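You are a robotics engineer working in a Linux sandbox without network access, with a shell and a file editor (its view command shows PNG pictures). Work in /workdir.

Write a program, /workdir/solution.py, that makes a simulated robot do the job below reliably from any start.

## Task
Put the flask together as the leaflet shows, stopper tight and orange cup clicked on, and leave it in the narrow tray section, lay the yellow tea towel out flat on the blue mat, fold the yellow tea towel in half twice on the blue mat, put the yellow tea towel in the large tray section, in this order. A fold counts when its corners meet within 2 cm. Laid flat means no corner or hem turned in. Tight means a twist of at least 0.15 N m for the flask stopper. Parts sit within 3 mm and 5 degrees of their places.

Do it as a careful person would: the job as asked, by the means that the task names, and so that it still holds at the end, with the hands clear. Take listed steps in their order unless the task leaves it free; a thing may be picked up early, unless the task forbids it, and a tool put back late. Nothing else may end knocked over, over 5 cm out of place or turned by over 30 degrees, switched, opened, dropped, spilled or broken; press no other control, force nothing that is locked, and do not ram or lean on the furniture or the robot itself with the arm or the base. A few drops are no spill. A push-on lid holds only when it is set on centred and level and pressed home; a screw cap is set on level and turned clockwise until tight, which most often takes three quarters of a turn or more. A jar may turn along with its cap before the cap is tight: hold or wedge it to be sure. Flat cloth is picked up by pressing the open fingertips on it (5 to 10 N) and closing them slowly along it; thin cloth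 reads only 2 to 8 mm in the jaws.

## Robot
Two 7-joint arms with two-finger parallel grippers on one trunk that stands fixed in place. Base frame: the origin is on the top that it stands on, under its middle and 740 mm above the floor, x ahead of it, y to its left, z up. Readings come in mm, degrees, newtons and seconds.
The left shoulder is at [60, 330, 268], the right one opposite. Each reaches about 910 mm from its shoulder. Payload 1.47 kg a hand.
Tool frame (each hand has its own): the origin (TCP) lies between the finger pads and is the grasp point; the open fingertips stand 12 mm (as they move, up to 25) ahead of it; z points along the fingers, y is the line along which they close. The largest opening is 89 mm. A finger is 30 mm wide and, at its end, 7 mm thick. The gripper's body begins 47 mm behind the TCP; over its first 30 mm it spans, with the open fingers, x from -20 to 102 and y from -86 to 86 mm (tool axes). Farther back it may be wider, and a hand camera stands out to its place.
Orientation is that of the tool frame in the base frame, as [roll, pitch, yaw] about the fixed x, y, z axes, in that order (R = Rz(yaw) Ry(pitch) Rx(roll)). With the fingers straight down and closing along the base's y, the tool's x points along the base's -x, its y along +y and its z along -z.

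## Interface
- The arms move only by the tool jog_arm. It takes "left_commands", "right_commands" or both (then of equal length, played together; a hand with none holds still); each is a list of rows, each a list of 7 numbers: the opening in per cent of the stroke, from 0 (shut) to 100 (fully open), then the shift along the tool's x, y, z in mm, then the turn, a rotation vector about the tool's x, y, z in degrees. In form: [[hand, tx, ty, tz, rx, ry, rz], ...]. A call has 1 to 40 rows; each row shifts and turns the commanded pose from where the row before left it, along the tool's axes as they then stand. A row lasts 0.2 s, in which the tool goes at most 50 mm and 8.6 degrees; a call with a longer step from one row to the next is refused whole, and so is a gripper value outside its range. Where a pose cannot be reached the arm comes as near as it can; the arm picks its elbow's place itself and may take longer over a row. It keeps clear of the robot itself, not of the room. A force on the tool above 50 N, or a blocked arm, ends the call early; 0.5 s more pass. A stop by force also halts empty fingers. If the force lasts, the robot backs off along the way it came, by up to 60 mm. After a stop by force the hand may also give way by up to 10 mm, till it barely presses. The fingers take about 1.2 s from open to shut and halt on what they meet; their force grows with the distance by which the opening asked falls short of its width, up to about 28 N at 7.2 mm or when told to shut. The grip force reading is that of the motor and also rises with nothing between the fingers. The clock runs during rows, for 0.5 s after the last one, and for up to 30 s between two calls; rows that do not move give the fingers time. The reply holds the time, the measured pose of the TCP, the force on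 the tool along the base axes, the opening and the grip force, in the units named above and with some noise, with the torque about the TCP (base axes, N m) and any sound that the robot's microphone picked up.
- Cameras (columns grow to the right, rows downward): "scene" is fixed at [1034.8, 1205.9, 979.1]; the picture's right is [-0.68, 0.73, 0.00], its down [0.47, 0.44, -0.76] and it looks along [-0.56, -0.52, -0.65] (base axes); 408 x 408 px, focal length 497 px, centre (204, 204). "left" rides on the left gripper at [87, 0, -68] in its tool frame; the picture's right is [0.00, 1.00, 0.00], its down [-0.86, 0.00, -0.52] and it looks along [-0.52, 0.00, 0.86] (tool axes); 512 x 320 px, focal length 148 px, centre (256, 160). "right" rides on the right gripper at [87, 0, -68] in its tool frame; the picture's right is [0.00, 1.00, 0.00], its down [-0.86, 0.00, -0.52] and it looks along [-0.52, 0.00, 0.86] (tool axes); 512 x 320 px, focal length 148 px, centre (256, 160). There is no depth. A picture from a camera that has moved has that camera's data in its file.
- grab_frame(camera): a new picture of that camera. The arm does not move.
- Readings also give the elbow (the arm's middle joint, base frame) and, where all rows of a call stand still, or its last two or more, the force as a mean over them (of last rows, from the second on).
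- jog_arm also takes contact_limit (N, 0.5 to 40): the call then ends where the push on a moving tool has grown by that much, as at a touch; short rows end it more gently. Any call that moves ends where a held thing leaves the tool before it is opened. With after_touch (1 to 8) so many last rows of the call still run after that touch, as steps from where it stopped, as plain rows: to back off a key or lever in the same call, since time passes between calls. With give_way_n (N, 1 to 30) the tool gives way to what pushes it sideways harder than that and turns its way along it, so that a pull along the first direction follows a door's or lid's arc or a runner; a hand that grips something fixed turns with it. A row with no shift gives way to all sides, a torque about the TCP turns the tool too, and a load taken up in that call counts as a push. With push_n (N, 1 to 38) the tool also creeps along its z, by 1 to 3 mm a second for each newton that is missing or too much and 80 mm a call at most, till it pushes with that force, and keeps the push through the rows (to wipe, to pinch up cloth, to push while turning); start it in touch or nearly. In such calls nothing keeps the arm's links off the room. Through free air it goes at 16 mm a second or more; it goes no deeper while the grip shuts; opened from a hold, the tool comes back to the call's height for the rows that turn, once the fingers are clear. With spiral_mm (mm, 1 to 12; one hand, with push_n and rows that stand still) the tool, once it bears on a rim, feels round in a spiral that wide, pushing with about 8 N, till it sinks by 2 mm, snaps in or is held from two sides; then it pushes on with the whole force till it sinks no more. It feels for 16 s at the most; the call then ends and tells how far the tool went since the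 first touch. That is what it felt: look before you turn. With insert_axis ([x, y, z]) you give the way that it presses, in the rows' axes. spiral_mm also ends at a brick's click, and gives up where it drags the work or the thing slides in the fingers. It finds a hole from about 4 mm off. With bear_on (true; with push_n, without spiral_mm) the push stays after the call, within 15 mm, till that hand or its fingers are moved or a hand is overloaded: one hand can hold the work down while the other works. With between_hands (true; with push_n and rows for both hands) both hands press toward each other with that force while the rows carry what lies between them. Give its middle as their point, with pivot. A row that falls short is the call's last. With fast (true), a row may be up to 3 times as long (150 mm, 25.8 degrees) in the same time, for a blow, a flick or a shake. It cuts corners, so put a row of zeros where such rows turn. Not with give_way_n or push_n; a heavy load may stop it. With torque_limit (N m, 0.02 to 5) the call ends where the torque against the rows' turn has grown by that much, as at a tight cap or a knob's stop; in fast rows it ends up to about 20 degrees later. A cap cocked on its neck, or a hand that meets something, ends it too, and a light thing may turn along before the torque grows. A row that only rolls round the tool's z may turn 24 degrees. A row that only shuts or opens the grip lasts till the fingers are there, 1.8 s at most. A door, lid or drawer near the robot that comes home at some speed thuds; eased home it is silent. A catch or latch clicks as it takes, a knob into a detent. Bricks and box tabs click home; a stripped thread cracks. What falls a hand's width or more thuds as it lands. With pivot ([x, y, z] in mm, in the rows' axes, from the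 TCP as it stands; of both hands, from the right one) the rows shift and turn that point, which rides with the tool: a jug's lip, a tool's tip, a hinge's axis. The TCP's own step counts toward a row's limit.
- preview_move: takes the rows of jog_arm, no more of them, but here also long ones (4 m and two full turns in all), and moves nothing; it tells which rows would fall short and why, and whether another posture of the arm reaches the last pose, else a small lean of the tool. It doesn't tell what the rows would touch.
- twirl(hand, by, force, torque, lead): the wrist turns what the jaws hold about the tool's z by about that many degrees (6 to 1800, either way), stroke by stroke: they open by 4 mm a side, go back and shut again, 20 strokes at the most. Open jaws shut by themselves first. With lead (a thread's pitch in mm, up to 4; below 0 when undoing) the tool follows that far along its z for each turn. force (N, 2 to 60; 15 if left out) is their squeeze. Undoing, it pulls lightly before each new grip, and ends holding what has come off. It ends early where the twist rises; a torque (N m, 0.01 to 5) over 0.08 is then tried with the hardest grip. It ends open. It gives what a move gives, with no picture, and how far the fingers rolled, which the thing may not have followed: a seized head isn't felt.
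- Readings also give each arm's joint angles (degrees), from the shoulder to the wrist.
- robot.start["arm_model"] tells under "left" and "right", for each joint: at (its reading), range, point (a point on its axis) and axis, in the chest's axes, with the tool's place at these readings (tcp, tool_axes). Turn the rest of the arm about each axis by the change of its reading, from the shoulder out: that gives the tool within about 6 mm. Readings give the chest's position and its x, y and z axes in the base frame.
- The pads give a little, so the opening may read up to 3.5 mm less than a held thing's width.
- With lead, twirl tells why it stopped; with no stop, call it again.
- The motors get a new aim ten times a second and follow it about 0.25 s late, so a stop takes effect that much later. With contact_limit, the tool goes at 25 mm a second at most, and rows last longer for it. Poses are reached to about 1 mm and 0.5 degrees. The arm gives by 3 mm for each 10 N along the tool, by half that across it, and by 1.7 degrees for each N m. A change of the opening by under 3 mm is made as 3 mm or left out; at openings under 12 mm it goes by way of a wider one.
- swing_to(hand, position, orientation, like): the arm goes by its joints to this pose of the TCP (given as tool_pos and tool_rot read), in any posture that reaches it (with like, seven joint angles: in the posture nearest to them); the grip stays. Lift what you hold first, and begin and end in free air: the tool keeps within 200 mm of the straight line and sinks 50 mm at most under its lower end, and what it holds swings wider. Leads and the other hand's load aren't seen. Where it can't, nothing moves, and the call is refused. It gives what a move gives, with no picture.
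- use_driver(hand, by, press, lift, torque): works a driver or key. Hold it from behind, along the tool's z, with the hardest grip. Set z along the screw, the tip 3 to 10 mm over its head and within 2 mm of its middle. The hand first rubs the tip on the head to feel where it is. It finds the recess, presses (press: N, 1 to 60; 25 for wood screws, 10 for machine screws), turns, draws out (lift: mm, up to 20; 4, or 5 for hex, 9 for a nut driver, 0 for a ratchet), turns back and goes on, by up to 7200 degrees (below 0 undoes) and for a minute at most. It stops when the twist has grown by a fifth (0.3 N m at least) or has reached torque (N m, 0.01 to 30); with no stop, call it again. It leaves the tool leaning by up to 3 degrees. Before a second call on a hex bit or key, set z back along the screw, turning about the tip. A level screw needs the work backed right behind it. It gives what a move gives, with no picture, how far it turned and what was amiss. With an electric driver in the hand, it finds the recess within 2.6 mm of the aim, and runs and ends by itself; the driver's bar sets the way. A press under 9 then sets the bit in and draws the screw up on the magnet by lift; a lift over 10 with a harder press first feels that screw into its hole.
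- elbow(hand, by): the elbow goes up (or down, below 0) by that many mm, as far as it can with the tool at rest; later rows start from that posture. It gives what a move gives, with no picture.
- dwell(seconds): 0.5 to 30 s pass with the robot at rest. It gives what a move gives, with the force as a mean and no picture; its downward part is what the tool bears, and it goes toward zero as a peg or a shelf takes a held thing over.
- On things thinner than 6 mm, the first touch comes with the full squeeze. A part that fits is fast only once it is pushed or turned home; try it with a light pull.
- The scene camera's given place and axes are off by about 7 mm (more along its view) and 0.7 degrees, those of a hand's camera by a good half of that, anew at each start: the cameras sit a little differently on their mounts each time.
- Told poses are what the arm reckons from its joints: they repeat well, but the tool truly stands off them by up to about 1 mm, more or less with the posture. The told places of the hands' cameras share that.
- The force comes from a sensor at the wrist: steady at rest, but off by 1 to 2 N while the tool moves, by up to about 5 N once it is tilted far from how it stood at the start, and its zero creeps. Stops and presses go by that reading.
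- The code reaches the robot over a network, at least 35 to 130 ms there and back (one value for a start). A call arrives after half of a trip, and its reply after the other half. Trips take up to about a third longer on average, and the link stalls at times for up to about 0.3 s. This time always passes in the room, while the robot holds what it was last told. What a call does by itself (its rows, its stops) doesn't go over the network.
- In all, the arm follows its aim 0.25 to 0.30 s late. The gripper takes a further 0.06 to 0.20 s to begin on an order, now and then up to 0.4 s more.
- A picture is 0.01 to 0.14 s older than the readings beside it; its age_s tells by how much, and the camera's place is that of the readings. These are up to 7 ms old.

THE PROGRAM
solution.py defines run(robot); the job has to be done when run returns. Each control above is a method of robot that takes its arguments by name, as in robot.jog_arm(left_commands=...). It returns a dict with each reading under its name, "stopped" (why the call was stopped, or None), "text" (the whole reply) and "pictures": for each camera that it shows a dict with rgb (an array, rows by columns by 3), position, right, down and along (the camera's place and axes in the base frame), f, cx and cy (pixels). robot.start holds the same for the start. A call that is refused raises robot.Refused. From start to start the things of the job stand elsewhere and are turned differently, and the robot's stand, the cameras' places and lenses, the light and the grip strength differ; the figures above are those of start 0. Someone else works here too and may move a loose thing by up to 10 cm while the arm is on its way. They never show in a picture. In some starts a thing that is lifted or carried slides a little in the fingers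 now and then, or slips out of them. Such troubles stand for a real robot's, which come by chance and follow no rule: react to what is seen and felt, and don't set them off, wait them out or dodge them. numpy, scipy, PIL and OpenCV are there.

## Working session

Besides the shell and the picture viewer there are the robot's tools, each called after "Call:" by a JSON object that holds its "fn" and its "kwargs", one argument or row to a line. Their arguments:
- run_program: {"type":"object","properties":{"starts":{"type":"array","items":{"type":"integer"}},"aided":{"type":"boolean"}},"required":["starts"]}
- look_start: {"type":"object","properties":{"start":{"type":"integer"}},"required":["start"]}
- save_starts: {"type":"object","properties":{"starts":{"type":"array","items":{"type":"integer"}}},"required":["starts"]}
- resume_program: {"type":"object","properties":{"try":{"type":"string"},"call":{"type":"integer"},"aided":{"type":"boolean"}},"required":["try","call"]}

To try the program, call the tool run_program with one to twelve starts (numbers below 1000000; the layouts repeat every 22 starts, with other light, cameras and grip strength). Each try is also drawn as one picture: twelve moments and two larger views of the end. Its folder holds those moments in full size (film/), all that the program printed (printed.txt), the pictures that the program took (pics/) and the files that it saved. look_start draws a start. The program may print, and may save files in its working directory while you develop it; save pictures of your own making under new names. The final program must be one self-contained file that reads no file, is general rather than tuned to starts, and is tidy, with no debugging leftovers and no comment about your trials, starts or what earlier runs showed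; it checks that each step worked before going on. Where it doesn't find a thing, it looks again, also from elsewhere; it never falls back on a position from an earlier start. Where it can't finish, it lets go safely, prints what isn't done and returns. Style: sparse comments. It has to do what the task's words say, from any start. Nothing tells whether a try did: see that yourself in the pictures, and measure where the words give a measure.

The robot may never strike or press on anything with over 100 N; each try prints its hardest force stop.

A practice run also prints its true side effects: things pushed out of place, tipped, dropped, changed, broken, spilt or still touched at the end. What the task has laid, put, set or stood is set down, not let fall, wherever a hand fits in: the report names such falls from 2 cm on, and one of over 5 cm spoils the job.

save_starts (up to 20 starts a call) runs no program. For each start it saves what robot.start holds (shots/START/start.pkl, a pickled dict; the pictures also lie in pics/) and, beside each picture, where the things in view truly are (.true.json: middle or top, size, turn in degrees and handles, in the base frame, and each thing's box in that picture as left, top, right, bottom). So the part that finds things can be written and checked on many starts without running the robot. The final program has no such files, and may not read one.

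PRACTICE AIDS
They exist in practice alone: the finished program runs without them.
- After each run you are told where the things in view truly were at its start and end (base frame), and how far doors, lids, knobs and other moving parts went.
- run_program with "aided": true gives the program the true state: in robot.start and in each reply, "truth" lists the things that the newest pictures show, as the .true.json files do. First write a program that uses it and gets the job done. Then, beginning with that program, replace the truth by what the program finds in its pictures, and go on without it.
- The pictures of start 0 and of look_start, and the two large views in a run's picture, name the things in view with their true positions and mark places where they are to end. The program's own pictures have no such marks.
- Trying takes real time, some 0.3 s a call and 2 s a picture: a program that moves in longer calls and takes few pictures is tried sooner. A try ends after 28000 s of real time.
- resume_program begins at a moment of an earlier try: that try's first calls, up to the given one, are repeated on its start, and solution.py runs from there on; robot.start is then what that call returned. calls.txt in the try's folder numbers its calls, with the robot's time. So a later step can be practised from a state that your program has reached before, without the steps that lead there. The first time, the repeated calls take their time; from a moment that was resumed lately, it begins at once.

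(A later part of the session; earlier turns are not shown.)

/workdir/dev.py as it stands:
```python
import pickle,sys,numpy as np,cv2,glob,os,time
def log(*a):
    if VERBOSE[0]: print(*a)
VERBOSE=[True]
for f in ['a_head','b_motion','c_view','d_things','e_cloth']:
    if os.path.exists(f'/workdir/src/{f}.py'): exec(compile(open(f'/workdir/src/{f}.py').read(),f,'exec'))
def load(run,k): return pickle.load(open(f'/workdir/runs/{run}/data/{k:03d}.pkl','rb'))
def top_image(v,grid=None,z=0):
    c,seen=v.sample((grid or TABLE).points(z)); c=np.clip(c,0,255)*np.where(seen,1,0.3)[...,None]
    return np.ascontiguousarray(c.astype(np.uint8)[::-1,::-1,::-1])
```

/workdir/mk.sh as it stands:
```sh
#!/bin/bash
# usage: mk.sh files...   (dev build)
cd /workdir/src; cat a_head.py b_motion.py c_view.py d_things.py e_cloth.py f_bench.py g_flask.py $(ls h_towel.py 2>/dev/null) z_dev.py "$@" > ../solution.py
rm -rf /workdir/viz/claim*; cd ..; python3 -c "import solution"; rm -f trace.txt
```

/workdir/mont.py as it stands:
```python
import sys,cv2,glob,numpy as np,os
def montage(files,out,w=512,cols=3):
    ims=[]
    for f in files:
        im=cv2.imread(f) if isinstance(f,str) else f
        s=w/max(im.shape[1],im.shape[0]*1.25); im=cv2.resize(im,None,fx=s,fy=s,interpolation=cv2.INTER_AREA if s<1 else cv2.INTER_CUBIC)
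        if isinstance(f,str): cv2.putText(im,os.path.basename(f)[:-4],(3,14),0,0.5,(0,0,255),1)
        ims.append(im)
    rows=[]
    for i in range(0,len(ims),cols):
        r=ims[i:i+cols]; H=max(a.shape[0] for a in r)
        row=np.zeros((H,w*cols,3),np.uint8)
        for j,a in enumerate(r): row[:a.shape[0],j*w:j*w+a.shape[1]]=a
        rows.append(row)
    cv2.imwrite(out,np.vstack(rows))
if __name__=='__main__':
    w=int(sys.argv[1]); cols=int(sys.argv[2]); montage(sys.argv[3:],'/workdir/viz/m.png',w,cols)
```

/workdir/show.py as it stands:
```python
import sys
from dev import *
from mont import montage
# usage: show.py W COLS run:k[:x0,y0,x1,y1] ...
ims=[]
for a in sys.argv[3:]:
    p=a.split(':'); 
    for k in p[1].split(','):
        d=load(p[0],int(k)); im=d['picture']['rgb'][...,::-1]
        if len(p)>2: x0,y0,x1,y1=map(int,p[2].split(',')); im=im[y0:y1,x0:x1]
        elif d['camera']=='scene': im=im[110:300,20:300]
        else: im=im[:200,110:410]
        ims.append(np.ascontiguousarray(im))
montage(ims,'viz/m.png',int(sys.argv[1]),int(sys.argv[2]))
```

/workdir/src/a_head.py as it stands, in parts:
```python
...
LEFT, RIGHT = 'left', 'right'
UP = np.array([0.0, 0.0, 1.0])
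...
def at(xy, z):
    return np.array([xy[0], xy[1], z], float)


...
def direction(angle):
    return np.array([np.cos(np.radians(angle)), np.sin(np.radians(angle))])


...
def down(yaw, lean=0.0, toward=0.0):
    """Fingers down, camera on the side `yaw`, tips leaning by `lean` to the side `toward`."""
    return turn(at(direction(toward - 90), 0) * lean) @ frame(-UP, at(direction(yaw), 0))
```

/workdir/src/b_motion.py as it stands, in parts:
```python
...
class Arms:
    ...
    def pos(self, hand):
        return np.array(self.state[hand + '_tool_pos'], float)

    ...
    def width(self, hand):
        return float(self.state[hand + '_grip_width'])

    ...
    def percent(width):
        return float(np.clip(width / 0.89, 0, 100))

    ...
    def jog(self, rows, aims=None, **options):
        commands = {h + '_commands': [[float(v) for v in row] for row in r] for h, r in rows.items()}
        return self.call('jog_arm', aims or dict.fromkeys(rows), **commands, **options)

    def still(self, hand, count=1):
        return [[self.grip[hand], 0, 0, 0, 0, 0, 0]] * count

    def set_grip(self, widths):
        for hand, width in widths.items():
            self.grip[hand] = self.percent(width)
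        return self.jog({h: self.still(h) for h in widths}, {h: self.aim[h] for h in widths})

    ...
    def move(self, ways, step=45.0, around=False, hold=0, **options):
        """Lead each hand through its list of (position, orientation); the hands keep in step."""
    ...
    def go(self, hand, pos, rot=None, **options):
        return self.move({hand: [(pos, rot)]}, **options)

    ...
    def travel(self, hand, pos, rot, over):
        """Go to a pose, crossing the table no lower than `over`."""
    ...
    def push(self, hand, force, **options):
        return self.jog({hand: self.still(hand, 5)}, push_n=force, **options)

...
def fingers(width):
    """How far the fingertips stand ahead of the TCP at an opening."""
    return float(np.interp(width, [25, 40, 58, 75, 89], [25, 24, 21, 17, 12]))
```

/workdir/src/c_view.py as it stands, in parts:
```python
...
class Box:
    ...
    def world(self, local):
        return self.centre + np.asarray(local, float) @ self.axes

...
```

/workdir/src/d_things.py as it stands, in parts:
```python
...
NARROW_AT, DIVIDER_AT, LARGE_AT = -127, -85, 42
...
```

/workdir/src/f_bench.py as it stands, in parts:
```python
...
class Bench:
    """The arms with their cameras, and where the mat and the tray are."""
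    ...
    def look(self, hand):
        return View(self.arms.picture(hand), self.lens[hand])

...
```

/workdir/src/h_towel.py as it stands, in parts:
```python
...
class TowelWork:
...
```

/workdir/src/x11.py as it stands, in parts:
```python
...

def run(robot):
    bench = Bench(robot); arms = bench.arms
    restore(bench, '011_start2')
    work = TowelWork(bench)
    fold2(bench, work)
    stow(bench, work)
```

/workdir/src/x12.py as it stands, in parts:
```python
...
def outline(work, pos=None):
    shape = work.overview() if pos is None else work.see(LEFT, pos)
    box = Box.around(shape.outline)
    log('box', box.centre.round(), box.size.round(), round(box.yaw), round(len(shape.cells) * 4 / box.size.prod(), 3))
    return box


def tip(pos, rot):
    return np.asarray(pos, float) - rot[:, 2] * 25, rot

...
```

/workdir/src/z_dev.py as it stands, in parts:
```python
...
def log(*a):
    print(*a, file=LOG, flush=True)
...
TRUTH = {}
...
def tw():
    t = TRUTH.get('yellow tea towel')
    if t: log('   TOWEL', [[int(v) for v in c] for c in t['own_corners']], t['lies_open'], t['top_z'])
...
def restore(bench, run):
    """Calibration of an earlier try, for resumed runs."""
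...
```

View /workdir/viz/m.png

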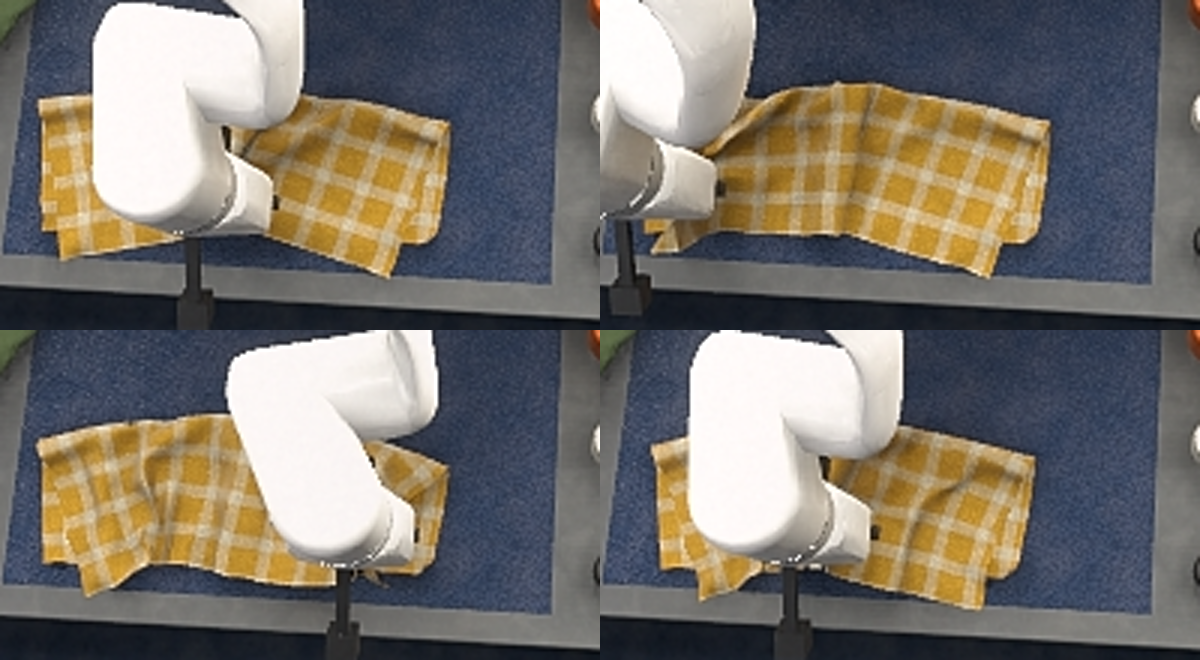

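```bash
cd /workdir
python3 - <<'E'
s=open('src/x11.py').read()
s=s[:s.index('def run(robot)')]
open('src/x13.py','w').write(s+'''
def edgewise(arms, edge, out, yaw, opening=56, depth=44, tilt=3, force=8, share=1.0):
    """edge: point on the edge; out: heading away from the cloth."""
    n = direction(out)
    rot = down(yaw, -tilt, out)
    p = at(edge + n * (opening / 2 - depth), 9 + fingers(opening))
    arms.grip[LEFT] = arms.percent(opening)
    arms.travel(LEFT, p + UP * 50, rot, over=110)
    arms.go(LEFT, p + UP * 20, hold=1)
    arms.go(LEFT, p, step=5, contact_limit=4)
    arms.push(LEFT, force)
    count = 8
    step = rot.T @ at(-n, 0) * share * (opening - 6) / 2 / count
    rows = [[arms.percent(opening - (opening - 6) * (i + 1) / count), step[0], step[1], 0, 0, 0, 0] for i in range(count)]
    arms.grip[LEFT] = 0
    arms.jog({LEFT: rows + arms.still(LEFT)}, push_n=force)
    log('pinch', arms.width(LEFT), arms.pos(LEFT))

def run(robot):
    bench = Bench(robot); arms = bench.arms
    restore(bench, '011_start2')
    for edge, out, yaw, tilt in (((400, 498), 90, 0, 3), ((400, 70), -90, 0, 6), ((437, 285), 0, 90, 3)):
        edgewise(arms, np.array(edge, float), out, yaw, tilt=tilt)
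        p = arms.pos(LEFT)
        bench.look(LEFT)
        arms.go(LEFT, p + UP * 50, step=10, hold=3)
        log('pinch lifted', edge, arms.width(LEFT), arms.state['left_grasp_force'])
        bench.look('scene'); bench.look(LEFT); tw()
        arms.go(LEFT, p + UP * 6 + at(direction(out), 0) * 15, step=10)
        arms.set_grip({LEFT: 60})
        arms.go(LEFT, at(p, 120))
        bench.look(LEFT); tw()
''')
E
./mk.sh x13.py
```

```text
(no output)
```

Call:
{"fn": "resume_program", "kwargs": {
  "try": "016_start2",
  "call": 104,
  "aided": true
}}

```text
start 2: the program ran to its end; ended at 244 s after 42 calls; force stops 1, the hardest at 66 N; side effects: none; picture: runs/019_start2/film.png
truly, at the start (base frame, mm): narrow tray section top [130.0, 823.0, 6.0], turned 86.0 degrees; flask body middle [106.0, 649.0, 68.0], turned -89.0 degrees; tea strainer middle [500.0, 694.0, 21.0], turned 52.0 degrees; white cup middle [308.0, 642.0, 20.0], turned 81.0 degrees; flask stopper middle [429.0, 644.0, 16.0], turned 40.0 degrees; orange cup middle [199.0, 641.0, 26.0], turned -113.0 degrees; yellow tea towel middle [230.0, 400.0, 20.0], its own corners [[256.0, 375.0, 2.0], [186.0, 320.0, 2.0], [237.0, 408.0, 27.0], [278.0, 554.0, 2.0]], 26% lying open; blue mat top [267.0, 327.0, 1.0], turned 90.0 degrees; large tray section top [299.0, 812.0, 6.0], turned 86.0 degrees; flask leaflet middle [-73.0, 646.0, 133.0], turned 91.0 degrees; picnic tray middle [257.0, 815.0, 14.0], turned 86.0 degrees; green shorts middle [281.0, -72.0, 30.0], its own corners (two of the hem, then the upper outer ends) [[232.0, -30.0, 1.0], [252.0, -138.0, 1.0], [270.0, -158.0, 35.0], [178.0, -68.0, 2.0]], the middle of its top edge [308.0, -154.0, 49.0], 23%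 lying open
truly, at the end (base frame, mm): narrow tray section top [130.0, 823.0, 6.0], turned 86.0 degrees; flask body middle [106.0, 649.0, 68.0], turned -89.0 degrees; tea strainer middle [500.0, 694.0, 21.0], turned 52.0 degrees; white cup middle [308.0, 642.0, 20.0], turned 81.0 degrees; flask stopper middle [429.0, 644.0, 16.0], turned 40.0 degrees; orange cup middle [199.0, 641.0, 26.0], turned -113.0 degrees; yellow tea towel middle [371.0, 275.0, 6.0], its own corners [[454.0, 81.0, 10.0], [439.0, 79.0, 2.0], [443.0, 476.0, 9.0], [452.0, 472.0, 13.0]], 47% lying open; blue mat top [267.0, 327.0, 1.0], turned 90.0 degrees; large tray section top [299.0, 812.0, 6.0], turned 86.0 degrees; green shorts middle [281.0, -72.0, 30.0], its own corners (two of the hem, then the upper outer ends) [[232.0, -30.0, 1.0], [252.0, -138.0, 1.0], [270.0, -158.0, 35.0], [178.0, -68.0, 2.0]], the middle of its top edge [308.0, -154.0, 49.0], 23% lying open; folded beige shorts middle [286.0, -433.0, 24.0], turned 91.0 degrees; folded blue shorts middle [294.0, -430.0, 8.0], turned 89.0 degrees
```

```bash
cd /workdir; grep -E "^(VARIANT|pinch|length|span|flaps|box|forces)|TOWEL|stopped|reach" runs/019_start2/trace.txt | cut -c1-200; R=019_start2; C=186,100,326,220; python3 show.py 330 4 $R:1:$C $R:2:50,170,250,300 $R:3:$C $R:4:$C $R:5:$C $R:6:50,170,250,300 $R:7,8,9:$C $R:10:50,170,250,300 $R:11,12:$C
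```

```text
pinch 3.6 [401.9 459.1  27. ]
pinch lifted (400, 498) 3.6 27.5
   TOWEL [[430, 71, 20], [422, 79, 17], [427, 459, 56], [429, 464, 62]] 0.46 76.0
   TOWEL [[444, 82, 11], [426, 72, 13], [428, 497, 12], [434, 492, 17]] 0.49 31.0
pinch 32.0 [400.3  82.5  26.1]
  [222.6|62] jog_arm  L p[401.4,83.0,27.4] r[-177,-2,0] F[0.9,0.0,2.5] M-0.01 w20.7 g2 q[23,14,13,138,-14,29,47] ['stopped in row 2 (left hand): the force on the tool passed its limit at 66 N (the rea
pinch lifted (400, 70) 20.7 2.0
   TOWEL [[444, 72, 11], [427, 74, 2], [431, 493, 13], [439, 493, 18]] 0.49 25.0
   TOWEL [[441, 55, 12], [426, 58, 1], [436, 485, 13], [443, 484, 19]] 0.51 23.0
pinch 10.9 [400.2 284.8  27.3]
pinch lifted (437, 285) 10.9 24.1
   TOWEL [[453, 82, 11], [439, 79, 2], [443, 475, 9], [452, 470, 13]] 0.44 67.0
   TOWEL [[454, 81, 10], [439, 79, 2], [443, 476, 9], [452, 472, 13]] 0.47 31.0
```

View /workdir/viz/m.png

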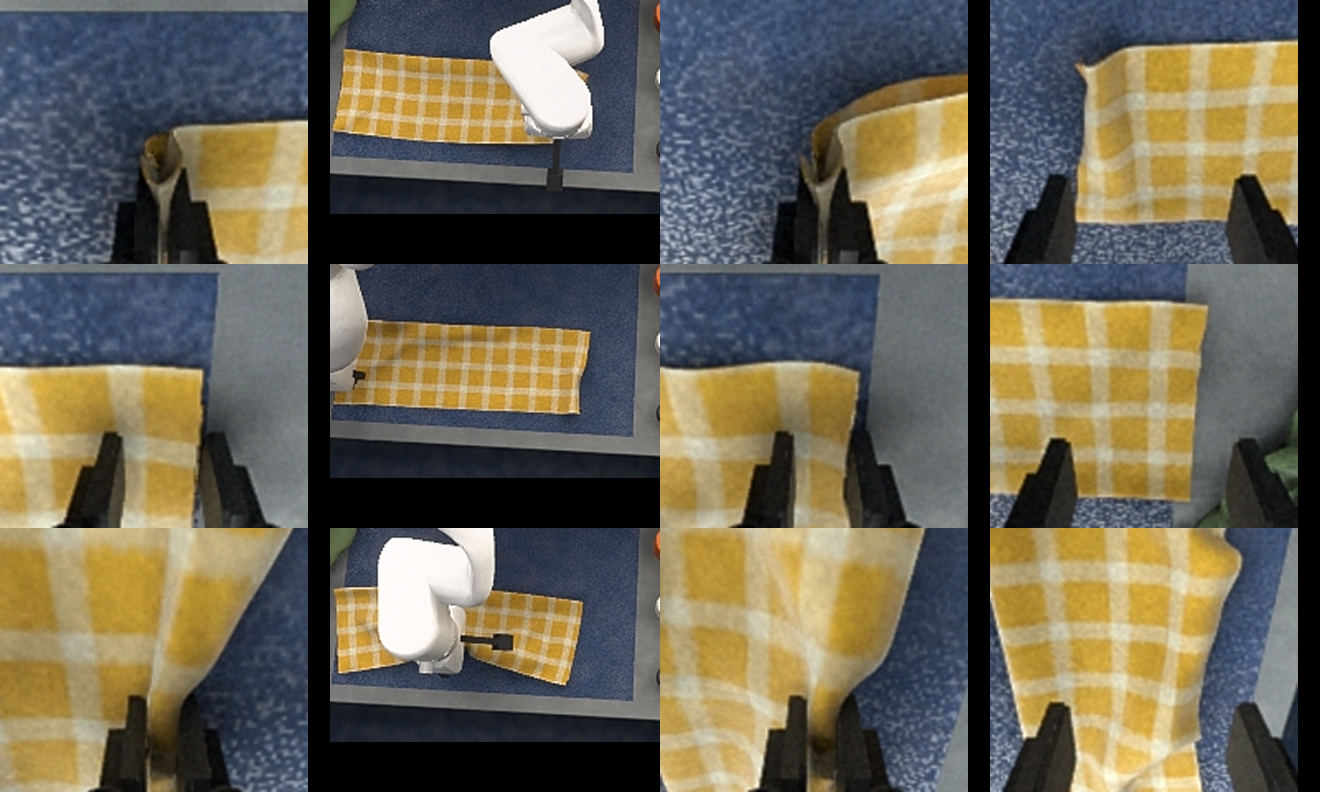

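```bash
cd /workdir
python3 - <<'E'
s=open('src/x13.py').read()
s=s[:s.index('def run(robot)')]
open('src/x14.py','w').write(s+'''
def corners():
    return np.array(TRUTH['yellow tea towel']['own_corners'])

def run(robot):
    bench = Bench(robot); arms = bench.arms
    restore(bench, '011_start2')
    work = TowelWork(bench)
    x = 356
    edgewise(arms, np.array((x, 503.0)), 90, 0)
    def along(marks, step=20, **options):
        arms.move({LEFT: [tip((x, y, z), down(0)) for y, z in marks]}, step, **options)
    along([(455, 40), (110, 385), (110, 415)], 25)
    along([(530, 415)], 25, hold=5)
    bench.look('scene'); tw()
    along([(520, 400), (480, 370), (270, 165)])
    bench.look(LEFT); tw()
    c = corners()
    end = c[:2, 1].mean()
    log('box free end', end)
    along([(end - 190, 150), (end - 110, 105), (end - 50, 40), (end - 22, 12)])
    bench.look(LEFT); tw()
    arms.set_grip({LEFT: 60})
    arms.go(LEFT, at(arms.pos(LEFT), 120))
    box = outline(work, (350, 400, 200))
    edgewise(arms, box.world((0, -box.size[1] / 2 + 4)), -90, 0, tilt=5)
    y = arms.pos(LEFT)[1]
    along([(y, 30), (y + 130, 165), (y + 150, 215)], hold=3)
    bench.look('scene'); tw()
    tray = bench.tray
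    def mark(x, z): return at(tray.world((LARGE_AT + x, 0)), z + 25), down(tray.yaw + 90)
    arms.move({LEFT: [(at((350, 640), 270), down(45)), mark(-60, 245)]}, 20, hold=3)
    arms.move({LEFT: [mark(-112, 200)]}, 10, hold=3)
    bench.look('scene'); tw()
    arms.move({LEFT: [mark(-100, 175), mark(-30, 115), mark(40, 55), mark(85, 18)]}, 20)
    arms.set_grip({LEFT: 50})
    arms.move({LEFT: [mark(85, 60), mark(0, 180)]})
    bench.look(LEFT); tw()
''')
E
./mk.sh x14.py
```

```text
(no output)
```

Call:
{"fn": "resume_program", "kwargs": {
  "try": "016_start2",
  "call": 104,
  "aided": true
}}

```text
start 2: the program ran to its end; ended at 256 s after 33 calls; force stops 0; side effects: none; picture: runs/020_start2/film.png
truly, at the start (base frame, mm): narrow tray section top [130.0, 823.0, 6.0], turned 86.0 degrees; flask body middle [106.0, 649.0, 68.0], turned -89.0 degrees; tea strainer middle [500.0, 694.0, 21.0], turned 52.0 degrees; white cup middle [308.0, 642.0, 20.0], turned 81.0 degrees; flask stopper middle [429.0, 644.0, 16.0], turned 40.0 degrees; orange cup middle [199.0, 641.0, 26.0], turned -113.0 degrees; yellow tea towel middle [230.0, 400.0, 20.0], its own corners [[256.0, 375.0, 2.0], [186.0, 320.0, 2.0], [237.0, 408.0, 27.0], [278.0, 554.0, 2.0]], 26% lying open; blue mat top [267.0, 327.0, 1.0], turned 90.0 degrees; large tray section top [299.0, 812.0, 6.0], turned 86.0 degrees; flask leaflet middle [-73.0, 646.0, 133.0], turned 91.0 degrees; picnic tray middle [257.0, 815.0, 14.0], turned 86.0 degrees; green shorts middle [281.0, -72.0, 30.0], its own corners (two of the hem, then the upper outer ends) [[232.0, -30.0, 1.0], [252.0, -138.0, 1.0], [270.0, -158.0, 35.0], [178.0, -68.0, 2.0]], the middle of its top edge [308.0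, -154.0, 49.0], 23% lying open
truly, at the end (base frame, mm): narrow tray section top [130.0, 823.0, 6.0], turned 86.0 degrees; flask body middle [106.0, 649.0, 68.0], turned -89.0 degrees; tea strainer middle [500.0, 694.0, 21.0], turned 52.0 degrees; white cup middle [308.0, 642.0, 20.0], turned 81.0 degrees; flask stopper middle [429.0, 644.0, 16.0], turned 40.0 degrees; orange cup middle [199.0, 641.0, 26.0], turned -113.0 degrees; yellow tea towel middle [316.0, 793.0, 17.0], its own corners [[229.0, 834.0, 10.0], [216.0, 823.0, 7.0], [205.0, 817.0, 15.0], [207.0, 846.0, 7.0]], 24% lying open; blue mat top [267.0, 327.0, 1.0], turned 90.0 degrees; large tray section top [299.0, 812.0, 6.0], turned 86.0 degrees; picnic tray middle [257.0, 815.0, 14.0], turned 86.0 degrees; green shorts middle [281.0, -72.0, 30.0], its own corners (two of the hem, then the upper outer ends) [[232.0, -30.0, 1.0], [252.0, -138.0, 1.0], [270.0, -158.0, 35.0], [178.0, -68.0, 2.0]], the middle of its top edge [308.0, -154.0, 49.0], 23% lying open; flask leaflet middle [-73.0, 646.0, 133.0], turned 91.0 degrees; folded beige shorts middle [286.0, -433.0, 24.0], turned 91.0 degrees; folded blue shorts middle [294.0, -430.0, 8.0], turned 89.0 degrees
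```

```bash
cd /workdir; R=020_start2; grep -E "^(VARIANT|pinch|length|span|flaps|box|forces)|TOWEL|stopped|reach" runs/$R/trace.txt | cut -c1-200; python3 show.py 420 3 $R:1:100,40,340,300 $R:2,3,4,5 $R:6:170,100,408,330 $R:7
```

```text
pinch 2.7 [357.5 463.9  27.3]
   TOWEL [[426, 592, 41], [431, 603, 23], [378, 553, 422], [380, 556, 436]] 0.1 439.0
   TOWEL [[429, 531, 12], [393, 558, 2], [379, 295, 177], [379, 297, 190]] 0.26 197.0
box free end 544.5
   TOWEL [[433, 535, 2], [384, 566, 6], [374, 542, 25], [392, 548, 37]] 0.22 46.0
   TOWEL [[431, 534, 2], [387, 567, 2], [378, 552, 14], [394, 559, 21]] 0.23 42.0
box [377. 451.] [185. 231.] 9 0.768
pinch 9.2 [396.2 381.3  31.3]
   TOWEL [[370, 544, 40], [356, 523, 8], [365, 555, 29], [381, 561, 28]] 0.07 242.0
   TOWEL [[184, 831, 29], [208, 827, 7], [185, 825, 8], [181, 853, 20]] 0.07 230.0
   TOWEL [[229, 834, 10], [216, 823, 7], [205, 817, 15], [207, 846, 7]] 0.24 38.0
```

View /workdir/viz/m.png

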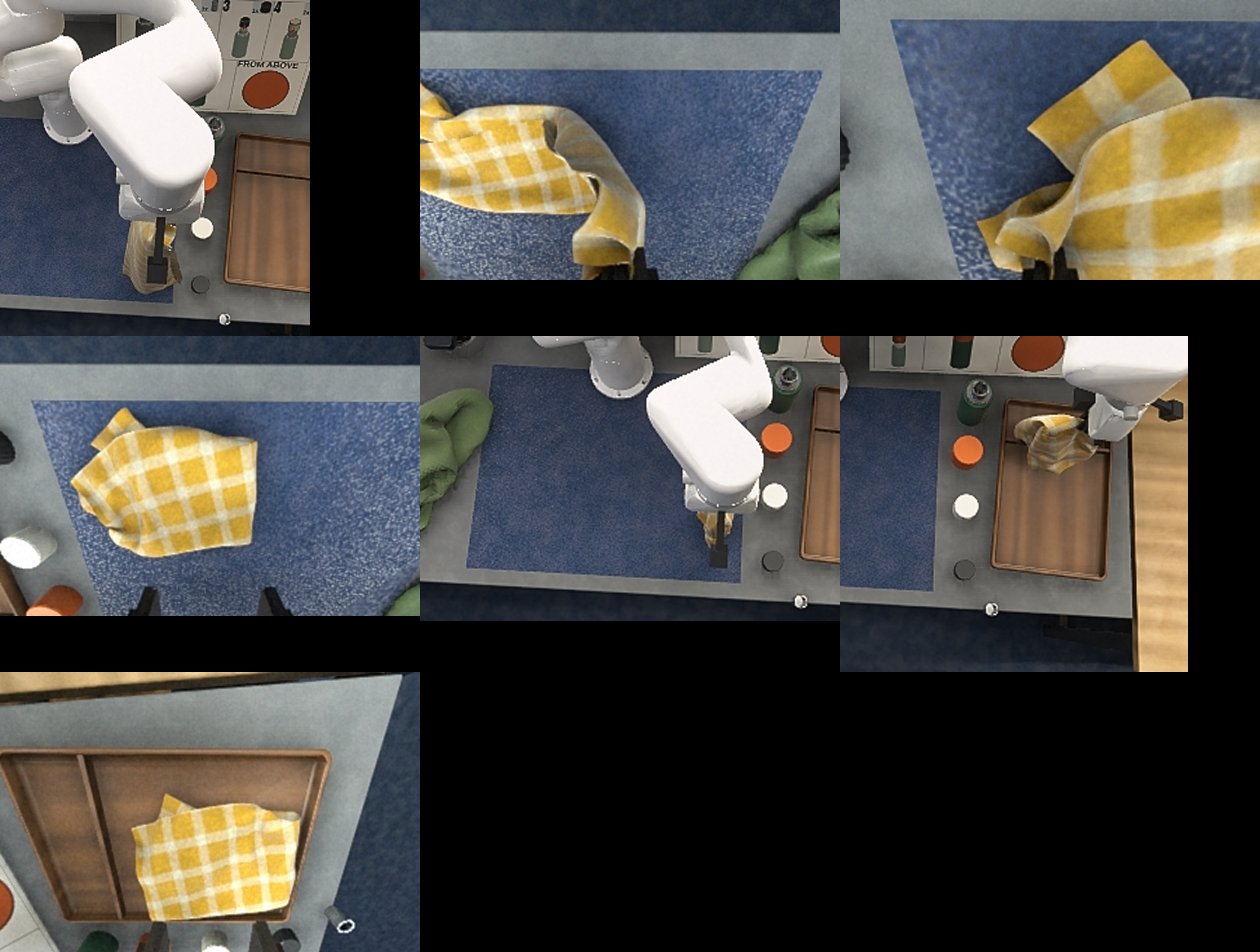

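```bash
cd /workdir && ls && cat mk.sh && wc -l src/*.py && cat src/a_head.py src/b_motion.py
```

```text
crops.py
dev.py
last.sh
mk.sh
mont.py
pics
runs
shots
show.py
solution.py
src
start0
t_cal.py
t_cam.py
t_col.py
t_k.py
t_k2.py
t_k3.py
t_leaf.py
t_m.py
t_ov.py
t_parts.py
t_ring.py
t_sh.py
t_tray.py
viz
#!/bin/bash
# usage: mk.sh files...   (dev build)
cd /workdir/src; cat a_head.py b_motion.py c_view.py d_things.py e_cloth.py f_bench.py g_flask.py $(ls h_towel.py 2>/dev/null) z_dev.py "$@" > ../solution.py
rm -rf /workdir/viz/claim*; cd ..; python3 -c "import solution"; rm -f trace.txt
   61 src/a_head.py
  222 src/b_motion.py
   48 src/base0.py
  206 src/c_view.py
  130 src/d_things.py
   50 src/e_cloth.py
   45 src/f_bench.py
  220 src/g_flask.py
  144 src/h_towel.py
   33 src/x1.py
   13 src/x10.py
  126 src/x11.py
  139 src/x12.py
  152 src/x13.py
  176 src/x14.py
   65 src/x2.py
   56 src/x3.py
   81 src/x4.py
   20 src/x5.py
    7 src/x6.py
    8 src/x7.py
   60 src/x8.py
   60 src/x9.py
   75 src/z_dev.py
 2197 total
"""Assemble a flask, then spread, fold and stow a tea towel, with two arms."""
from typing import Callable, NamedTuple

import cv2
import numpy as np
from scipy import ndimage, optimize
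from scipy.spatial.transform import Rotation

LEFT, RIGHT = 'left', 'right'
UP = np.array([0.0, 0.0, 1.0])


class Trouble(Exception):
    pass


# ---------------------------------------------------------------- geometry

def unit(v):
    v = np.asarray(v, float)
    return v / (np.linalg.norm(v) + 1e-12)


def dist(a, b):
    return float(np.linalg.norm(np.asarray(a, float) - np.asarray(b, float)))


def at(xy, z):
    return np.array([xy[0], xy[1], z], float)


def heading(v):
    return float(np.degrees(np.arctan2(v[1], v[0])))


def direction(angle):
    return np.array([np.cos(np.radians(angle)), np.sin(np.radians(angle))])


def wrap(angle, period=360.0):
    return (angle + period / 2) % period - period / 2


def turn(rotvec):
    return Rotation.from_rotvec(rotvec, degrees=True).as_matrix()


def rotvec(matrix):
    return Rotation.from_matrix(matrix).as_rotvec(degrees=True)


def frame(z, x):
    z = unit(z)
    x = unit(np.asarray(x, float) - z * np.dot(x, z))
    return np.column_stack([x, np.cross(z, x), z])


def down(yaw, lean=0.0, toward=0.0):
    """Fingers down, camera on the side `yaw`, tips leaning by `lean` to the side `toward`."""
    return turn(at(direction(toward - 90), 0) * lean) @ frame(-UP, at(direction(yaw), 0))


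# ---------------------------------------------------------------- arms

ELBOW_LIMIT = -105      # the elbows keep ahead of this x, clear of the window


class Chain:
    """Kinematics of one arm in the base frame."""

    def __init__(self, model, chest):
        self.zero = np.array(model['at'], float)
        self.range = np.array(model['range'], float)
        self.points = np.array(model['point'], float) + chest
        self.axes = np.array([unit(a) for a in model['axis']])
        self.tcp = np.array(model['tcp'], float) + chest
        self.tool = Rotation.from_matrix(np.array(model['tool_axes'], float).T).as_matrix()
        self.base = self.points[0, :2]
        self.sense = np.sign(self.axes[0, 2])

    def forward(self, q):
        rot, shift = np.eye(3), np.zeros(3)
        points, axes = [], []
        steps = Rotation.from_rotvec(self.axes * (q - self.zero)[:, None], degrees=True).as_matrix()
        for point, axis, step in zip(self.points, self.axes, steps):
            points.append(rot @ point + shift)
            axes.append(rot @ axis)
            shift = shift + rot @ (point - step @ point)
            rot = rot @ step
        return rot @ self.tcp + shift, rot @ self.tool, np.array(points), np.array(axes)

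    def inverse(self, pos, rot):
        """Joint angles for a pose with the elbow up, or None when it is not within easy reach."""
        wrist = pos - 200 * rot[:, 2]
        q = np.array([self.sense * heading(wrist[:2] - self.base), 0, 0, 110, 0, 70, 0], float)
        free = [0, 1, 3, 4, 5, 6]
        for count in range(60):
            p, r, points, axes = self.forward(q)
            if count == 0:
                x = r.T @ rot[:, 0]
                q[6] = heading(x) * np.sign(axes[6] @ r[:, 2])
                continue
            error = np.r_[pos - p, 200 * np.radians(rotvec(rot @ r.T))]
            if np.linalg.norm(error) < 0.5:
                q[6] = wrap(q[6])
                inside = (q > self.range[:, 0] + 6) & (q < self.range[:, 1] - 6)
                return q if inside.all() and q[3] > 30 and points[3, 0] > ELBOW_LIMIT else None
            jac = np.vstack([np.cross(axes, p - points).T, 200 * axes.T])[:, free]
            step = np.degrees(np.linalg.solve(jac.T @ jac + 100 * np.eye(6), jac.T @ error))
            q[free] += step * min(1.0, 20 / np.abs(step).max())
        return None

    def roll_between(self, q0, q1):
        rots = [self.forward(q0 + (q1 - q0) * s)[1] for s in np.linspace(0, 1, 9)]
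        return sum(rotvec(a.T @ b)[2] for a, b in zip(rots, rots[1:]))


class Arms:
    """Moves the hands to poses given in the base frame."""

    def __init__(self, robot):
        self.robot = robot
        self.state = robot.start
        chest = np.array(robot.start['chest position'], float)
        self.chain = {h: Chain(robot.start['arm_model'][h], chest) for h in (LEFT, RIGHT)} \
            if 'arm_model' in robot.start else load_chains()
        self.grip = {h: self.percent(self.width(h)) if self.width(h) > 9 else 0.0 for h in (LEFT, RIGHT)}
        self.aim = {h: (self.pos(h), self.rot(h)) for h in (LEFT, RIGHT)}

    def pos(self, hand):
        return np.array(self.state[hand + '_tool_pos'], float)

    def rot(self, hand):
        return Rotation.from_euler('xyz', self.state[hand + '_tool_rot'], degrees=True).as_matrix()

    def joints(self, hand):
        return np.array(self.state[hand + '_joint angles'], float)

    def width(self, hand):
        return float(self.state[hand + '_grip_width'])

    def force(self, hand):
        return np.array(self.state[hand + '_force'], float)

    def outward(self, hand, xy):
        return heading(np.asarray(xy)[:2] - self.chain[hand].base)

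    @staticmethod
    def percent(width):
        return float(np.clip(width / 0.89, 0, 100))

    def call(self, name, aims=None, **args):
        """Call the robot, and keep track of the poses that the next rows start from."""
        self.state = getattr(self.robot, name)(**args)
        trace(self, name, args)
        for hand, aim in (aims or {}).items():
            near = aim and dist(aim[0], self.pos(hand)) < 3 and np.abs(rotvec(aim[1].T @ self.rot(hand))).max() < 2
            self.aim[hand] = aim if near and not self.state['stopped'] else (self.pos(hand), self.rot(hand))
        return self.state

    def jog(self, rows, aims=None, **options):
        commands = {h + '_commands': [[float(v) for v in row] for row in r] for h, r in rows.items()}
        return self.call('jog_arm', aims or dict.fromkeys(rows), **commands, **options)

    def still(self, hand, count=1):
        return [[self.grip[hand], 0, 0, 0, 0, 0, 0]] * count

    def set_grip(self, widths):
        for hand, width in widths.items():
            self.grip[hand] = self.percent(width)
        return self.jog({h: self.still(h) for h in widths}, {h: self.aim[h] for h in widths})

    def leg(self, hand, start, goal, joints, around):
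        """A function from 0..1 to poses, the number of rows it needs, and the joints at its end."""
        (p0, r0), (p1, r1) = start, goal
        chain = self.chain[hand]
        swing = np.cross(UP, r0.T @ r1[:, 2])
        swing = unit(swing) * np.degrees(np.arctan2(np.linalg.norm(swing), r0[:, 2] @ r1[:, 2]))
        roll = rotvec((r0 @ turn(swing)).T @ r1)[2]
        if around or abs(roll) > 20:
            end = chain.inverse(p1, r1)
            if end is not None:
                roll += 360 * round((chain.roll_between(joints, end) - roll) / 360)
                joints = end
        a, b = p0[:2] - chain.base, p1[:2] - chain.base

        def pose(s):
            p = p0 + (p1 - p0) * s
            if around:
                radius = np.linalg.norm(a) * (1 - s) + np.linalg.norm(b) * s
                p[:2] = chain.base + radius * direction(heading(a) * (1 - s) + heading(b) * s)
            return p, r0 @ turn(swing * s) @ turn(UP * roll * s)

        marks = [pose(s)[0] for s in np.linspace(0, 1, 9)]
        length = 8 * max(dist(u, v) for u, v in zip(marks, marks[1:]))
        return pose, length, np.hypot(np.linalg.norm(swing), roll), joints

    def move(self, ways, step=45.0, around=False, hold=0, **options):
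        """Lead each hand through its list of (position, orientation); the hands keep in step."""
        poses = {h: [self.aim[h]] for h in ways}
        joints = {h: self.joints(h) for h in ways}
        for goals in zip(*ways.values()):
            legs, count = {}, 1
            for hand, (p, r) in zip(ways, goals):
                start = poses[hand][-1]
                goal = np.asarray(p, float), start[1] if r is None else r
                legs[hand], length, angle, joints[hand] = self.leg(hand, start, goal, joints[hand], around)
                count = max(count, int(np.ceil(length / step)), int(np.ceil(angle / 8.2)))
            for hand in ways:
                poses[hand] += [legs[hand](i / count) for i in range(1, count + 1)]
        rows = {h: [[self.grip[h], *(r0.T @ (p1 - p0)), *rotvec(r0.T @ r1)]
                    for (p0, r0), (p1, r1) in zip(way, way[1:])] + self.still(h, hold)
                for h, way in poses.items()}
        for first in range(0, len(rows[next(iter(rows))]), 40):
            aims = {h: way[:first + 41][-1] for h, way in poses.items()}
            self.jog({h: r[first:first + 40] for h, r in rows.items()}, aims, **options)
            if self.state['stopped']:
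                return False
        return all(dist(self.pos(h), poses[h][-1][0]) < 8 for h in ways)

    def go(self, hand, pos, rot=None, **options):
        return self.move({hand: [(pos, rot)]}, **options)

    def rise(self, hand, z):
        if self.pos(hand)[2] < z - 3:
            self.go(hand, at(self.aim[hand][0], z))

    def swing(self, hand, pos, rot):
        """Go by the joints to a pose, ending with the elbow up."""
        pos = np.asarray(pos, float)
        like = self.chain[hand].inverse(pos, rot)
        if like is None:
            raise Trouble(f'the {hand} hand does not reach {pos.round()}')
        pitch = -np.arcsin(np.clip(rot[2, 0], -1, 1))
        yaw = np.arctan2(rot[1, 0], rot[0, 0]) if np.hypot(*rot[:2, 0]) > 1e-6 else 0.0
        rest = (turn(UP * np.degrees(yaw)) @ turn([0, np.degrees(pitch), 0])).T @ rot
        angles = np.degrees([np.arctan2(rest[2, 1], rest[1, 1]), pitch, yaw])
        self.call('swing_to', {hand: (pos, rot)}, hand=hand, position=pos.tolist(), orientation=angles.tolist(),
                  like=like.tolist())

    def tidy(self, hand):
        """Bring a drifted elbow back up."""
        if abs(self.joints(hand)[2]) > 25 or self.state[hand + '_elbow'][0] < ELBOW_LIMIT:
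            self.call('elbow', {hand: self.aim[hand]}, hand=hand, by=150)

    def travel(self, hand, pos, rot, over):
        """Go to a pose, crossing the table no lower than `over`."""
        if dist(self.pos(hand)[:2], pos[:2]) < 20:
            over = 0
        self.rise(hand, over)
        self.swing(hand, at(pos, max(over, pos[2])), rot)
        if over > pos[2]:
            self.go(hand, pos, hold=1)

    def upright(self, hand, pos, yaw):
        """Fingers down, or leaning as little as the reach allows."""
        for lean in (0, 10, -10, 20, -20, 30, -30, 40, -40, 50):
            rot = down(yaw, lean, self.outward(hand, pos))
            if self.chain[hand].inverse(np.asarray(pos, float), rot) is not None:
                return rot
        raise Trouble(f'the {hand} hand does not reach {np.round(pos)}')

    def feel(self, hand, z, limit=3):
        """Go straight down to z, or to the first touch; tell whether there was one."""
        self.go(hand, at(self.aim[hand][0], z), step=5, contact_limit=limit)
        return bool(self.state['stopped'])

    def push(self, hand, force, **options):
        return self.jog({hand: self.still(hand, 5)}, push_n=force, **options)

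    def tips(self, hand):
        """Height of the fingertips of a hand that points down."""
        return self.pos(hand)[2] - fingers(self.width(hand))

    def picture(self, camera):
        reply = self.robot.grab_frame(camera=camera)
        record(self, camera, reply)
        return reply['pictures'][camera]


def fingers(width):
    """How far the fingertips stand ahead of the TCP at an opening."""
    return float(np.interp(width, [25, 40, 58, 75, 89], [25, 24, 21, 17, 12]))
```

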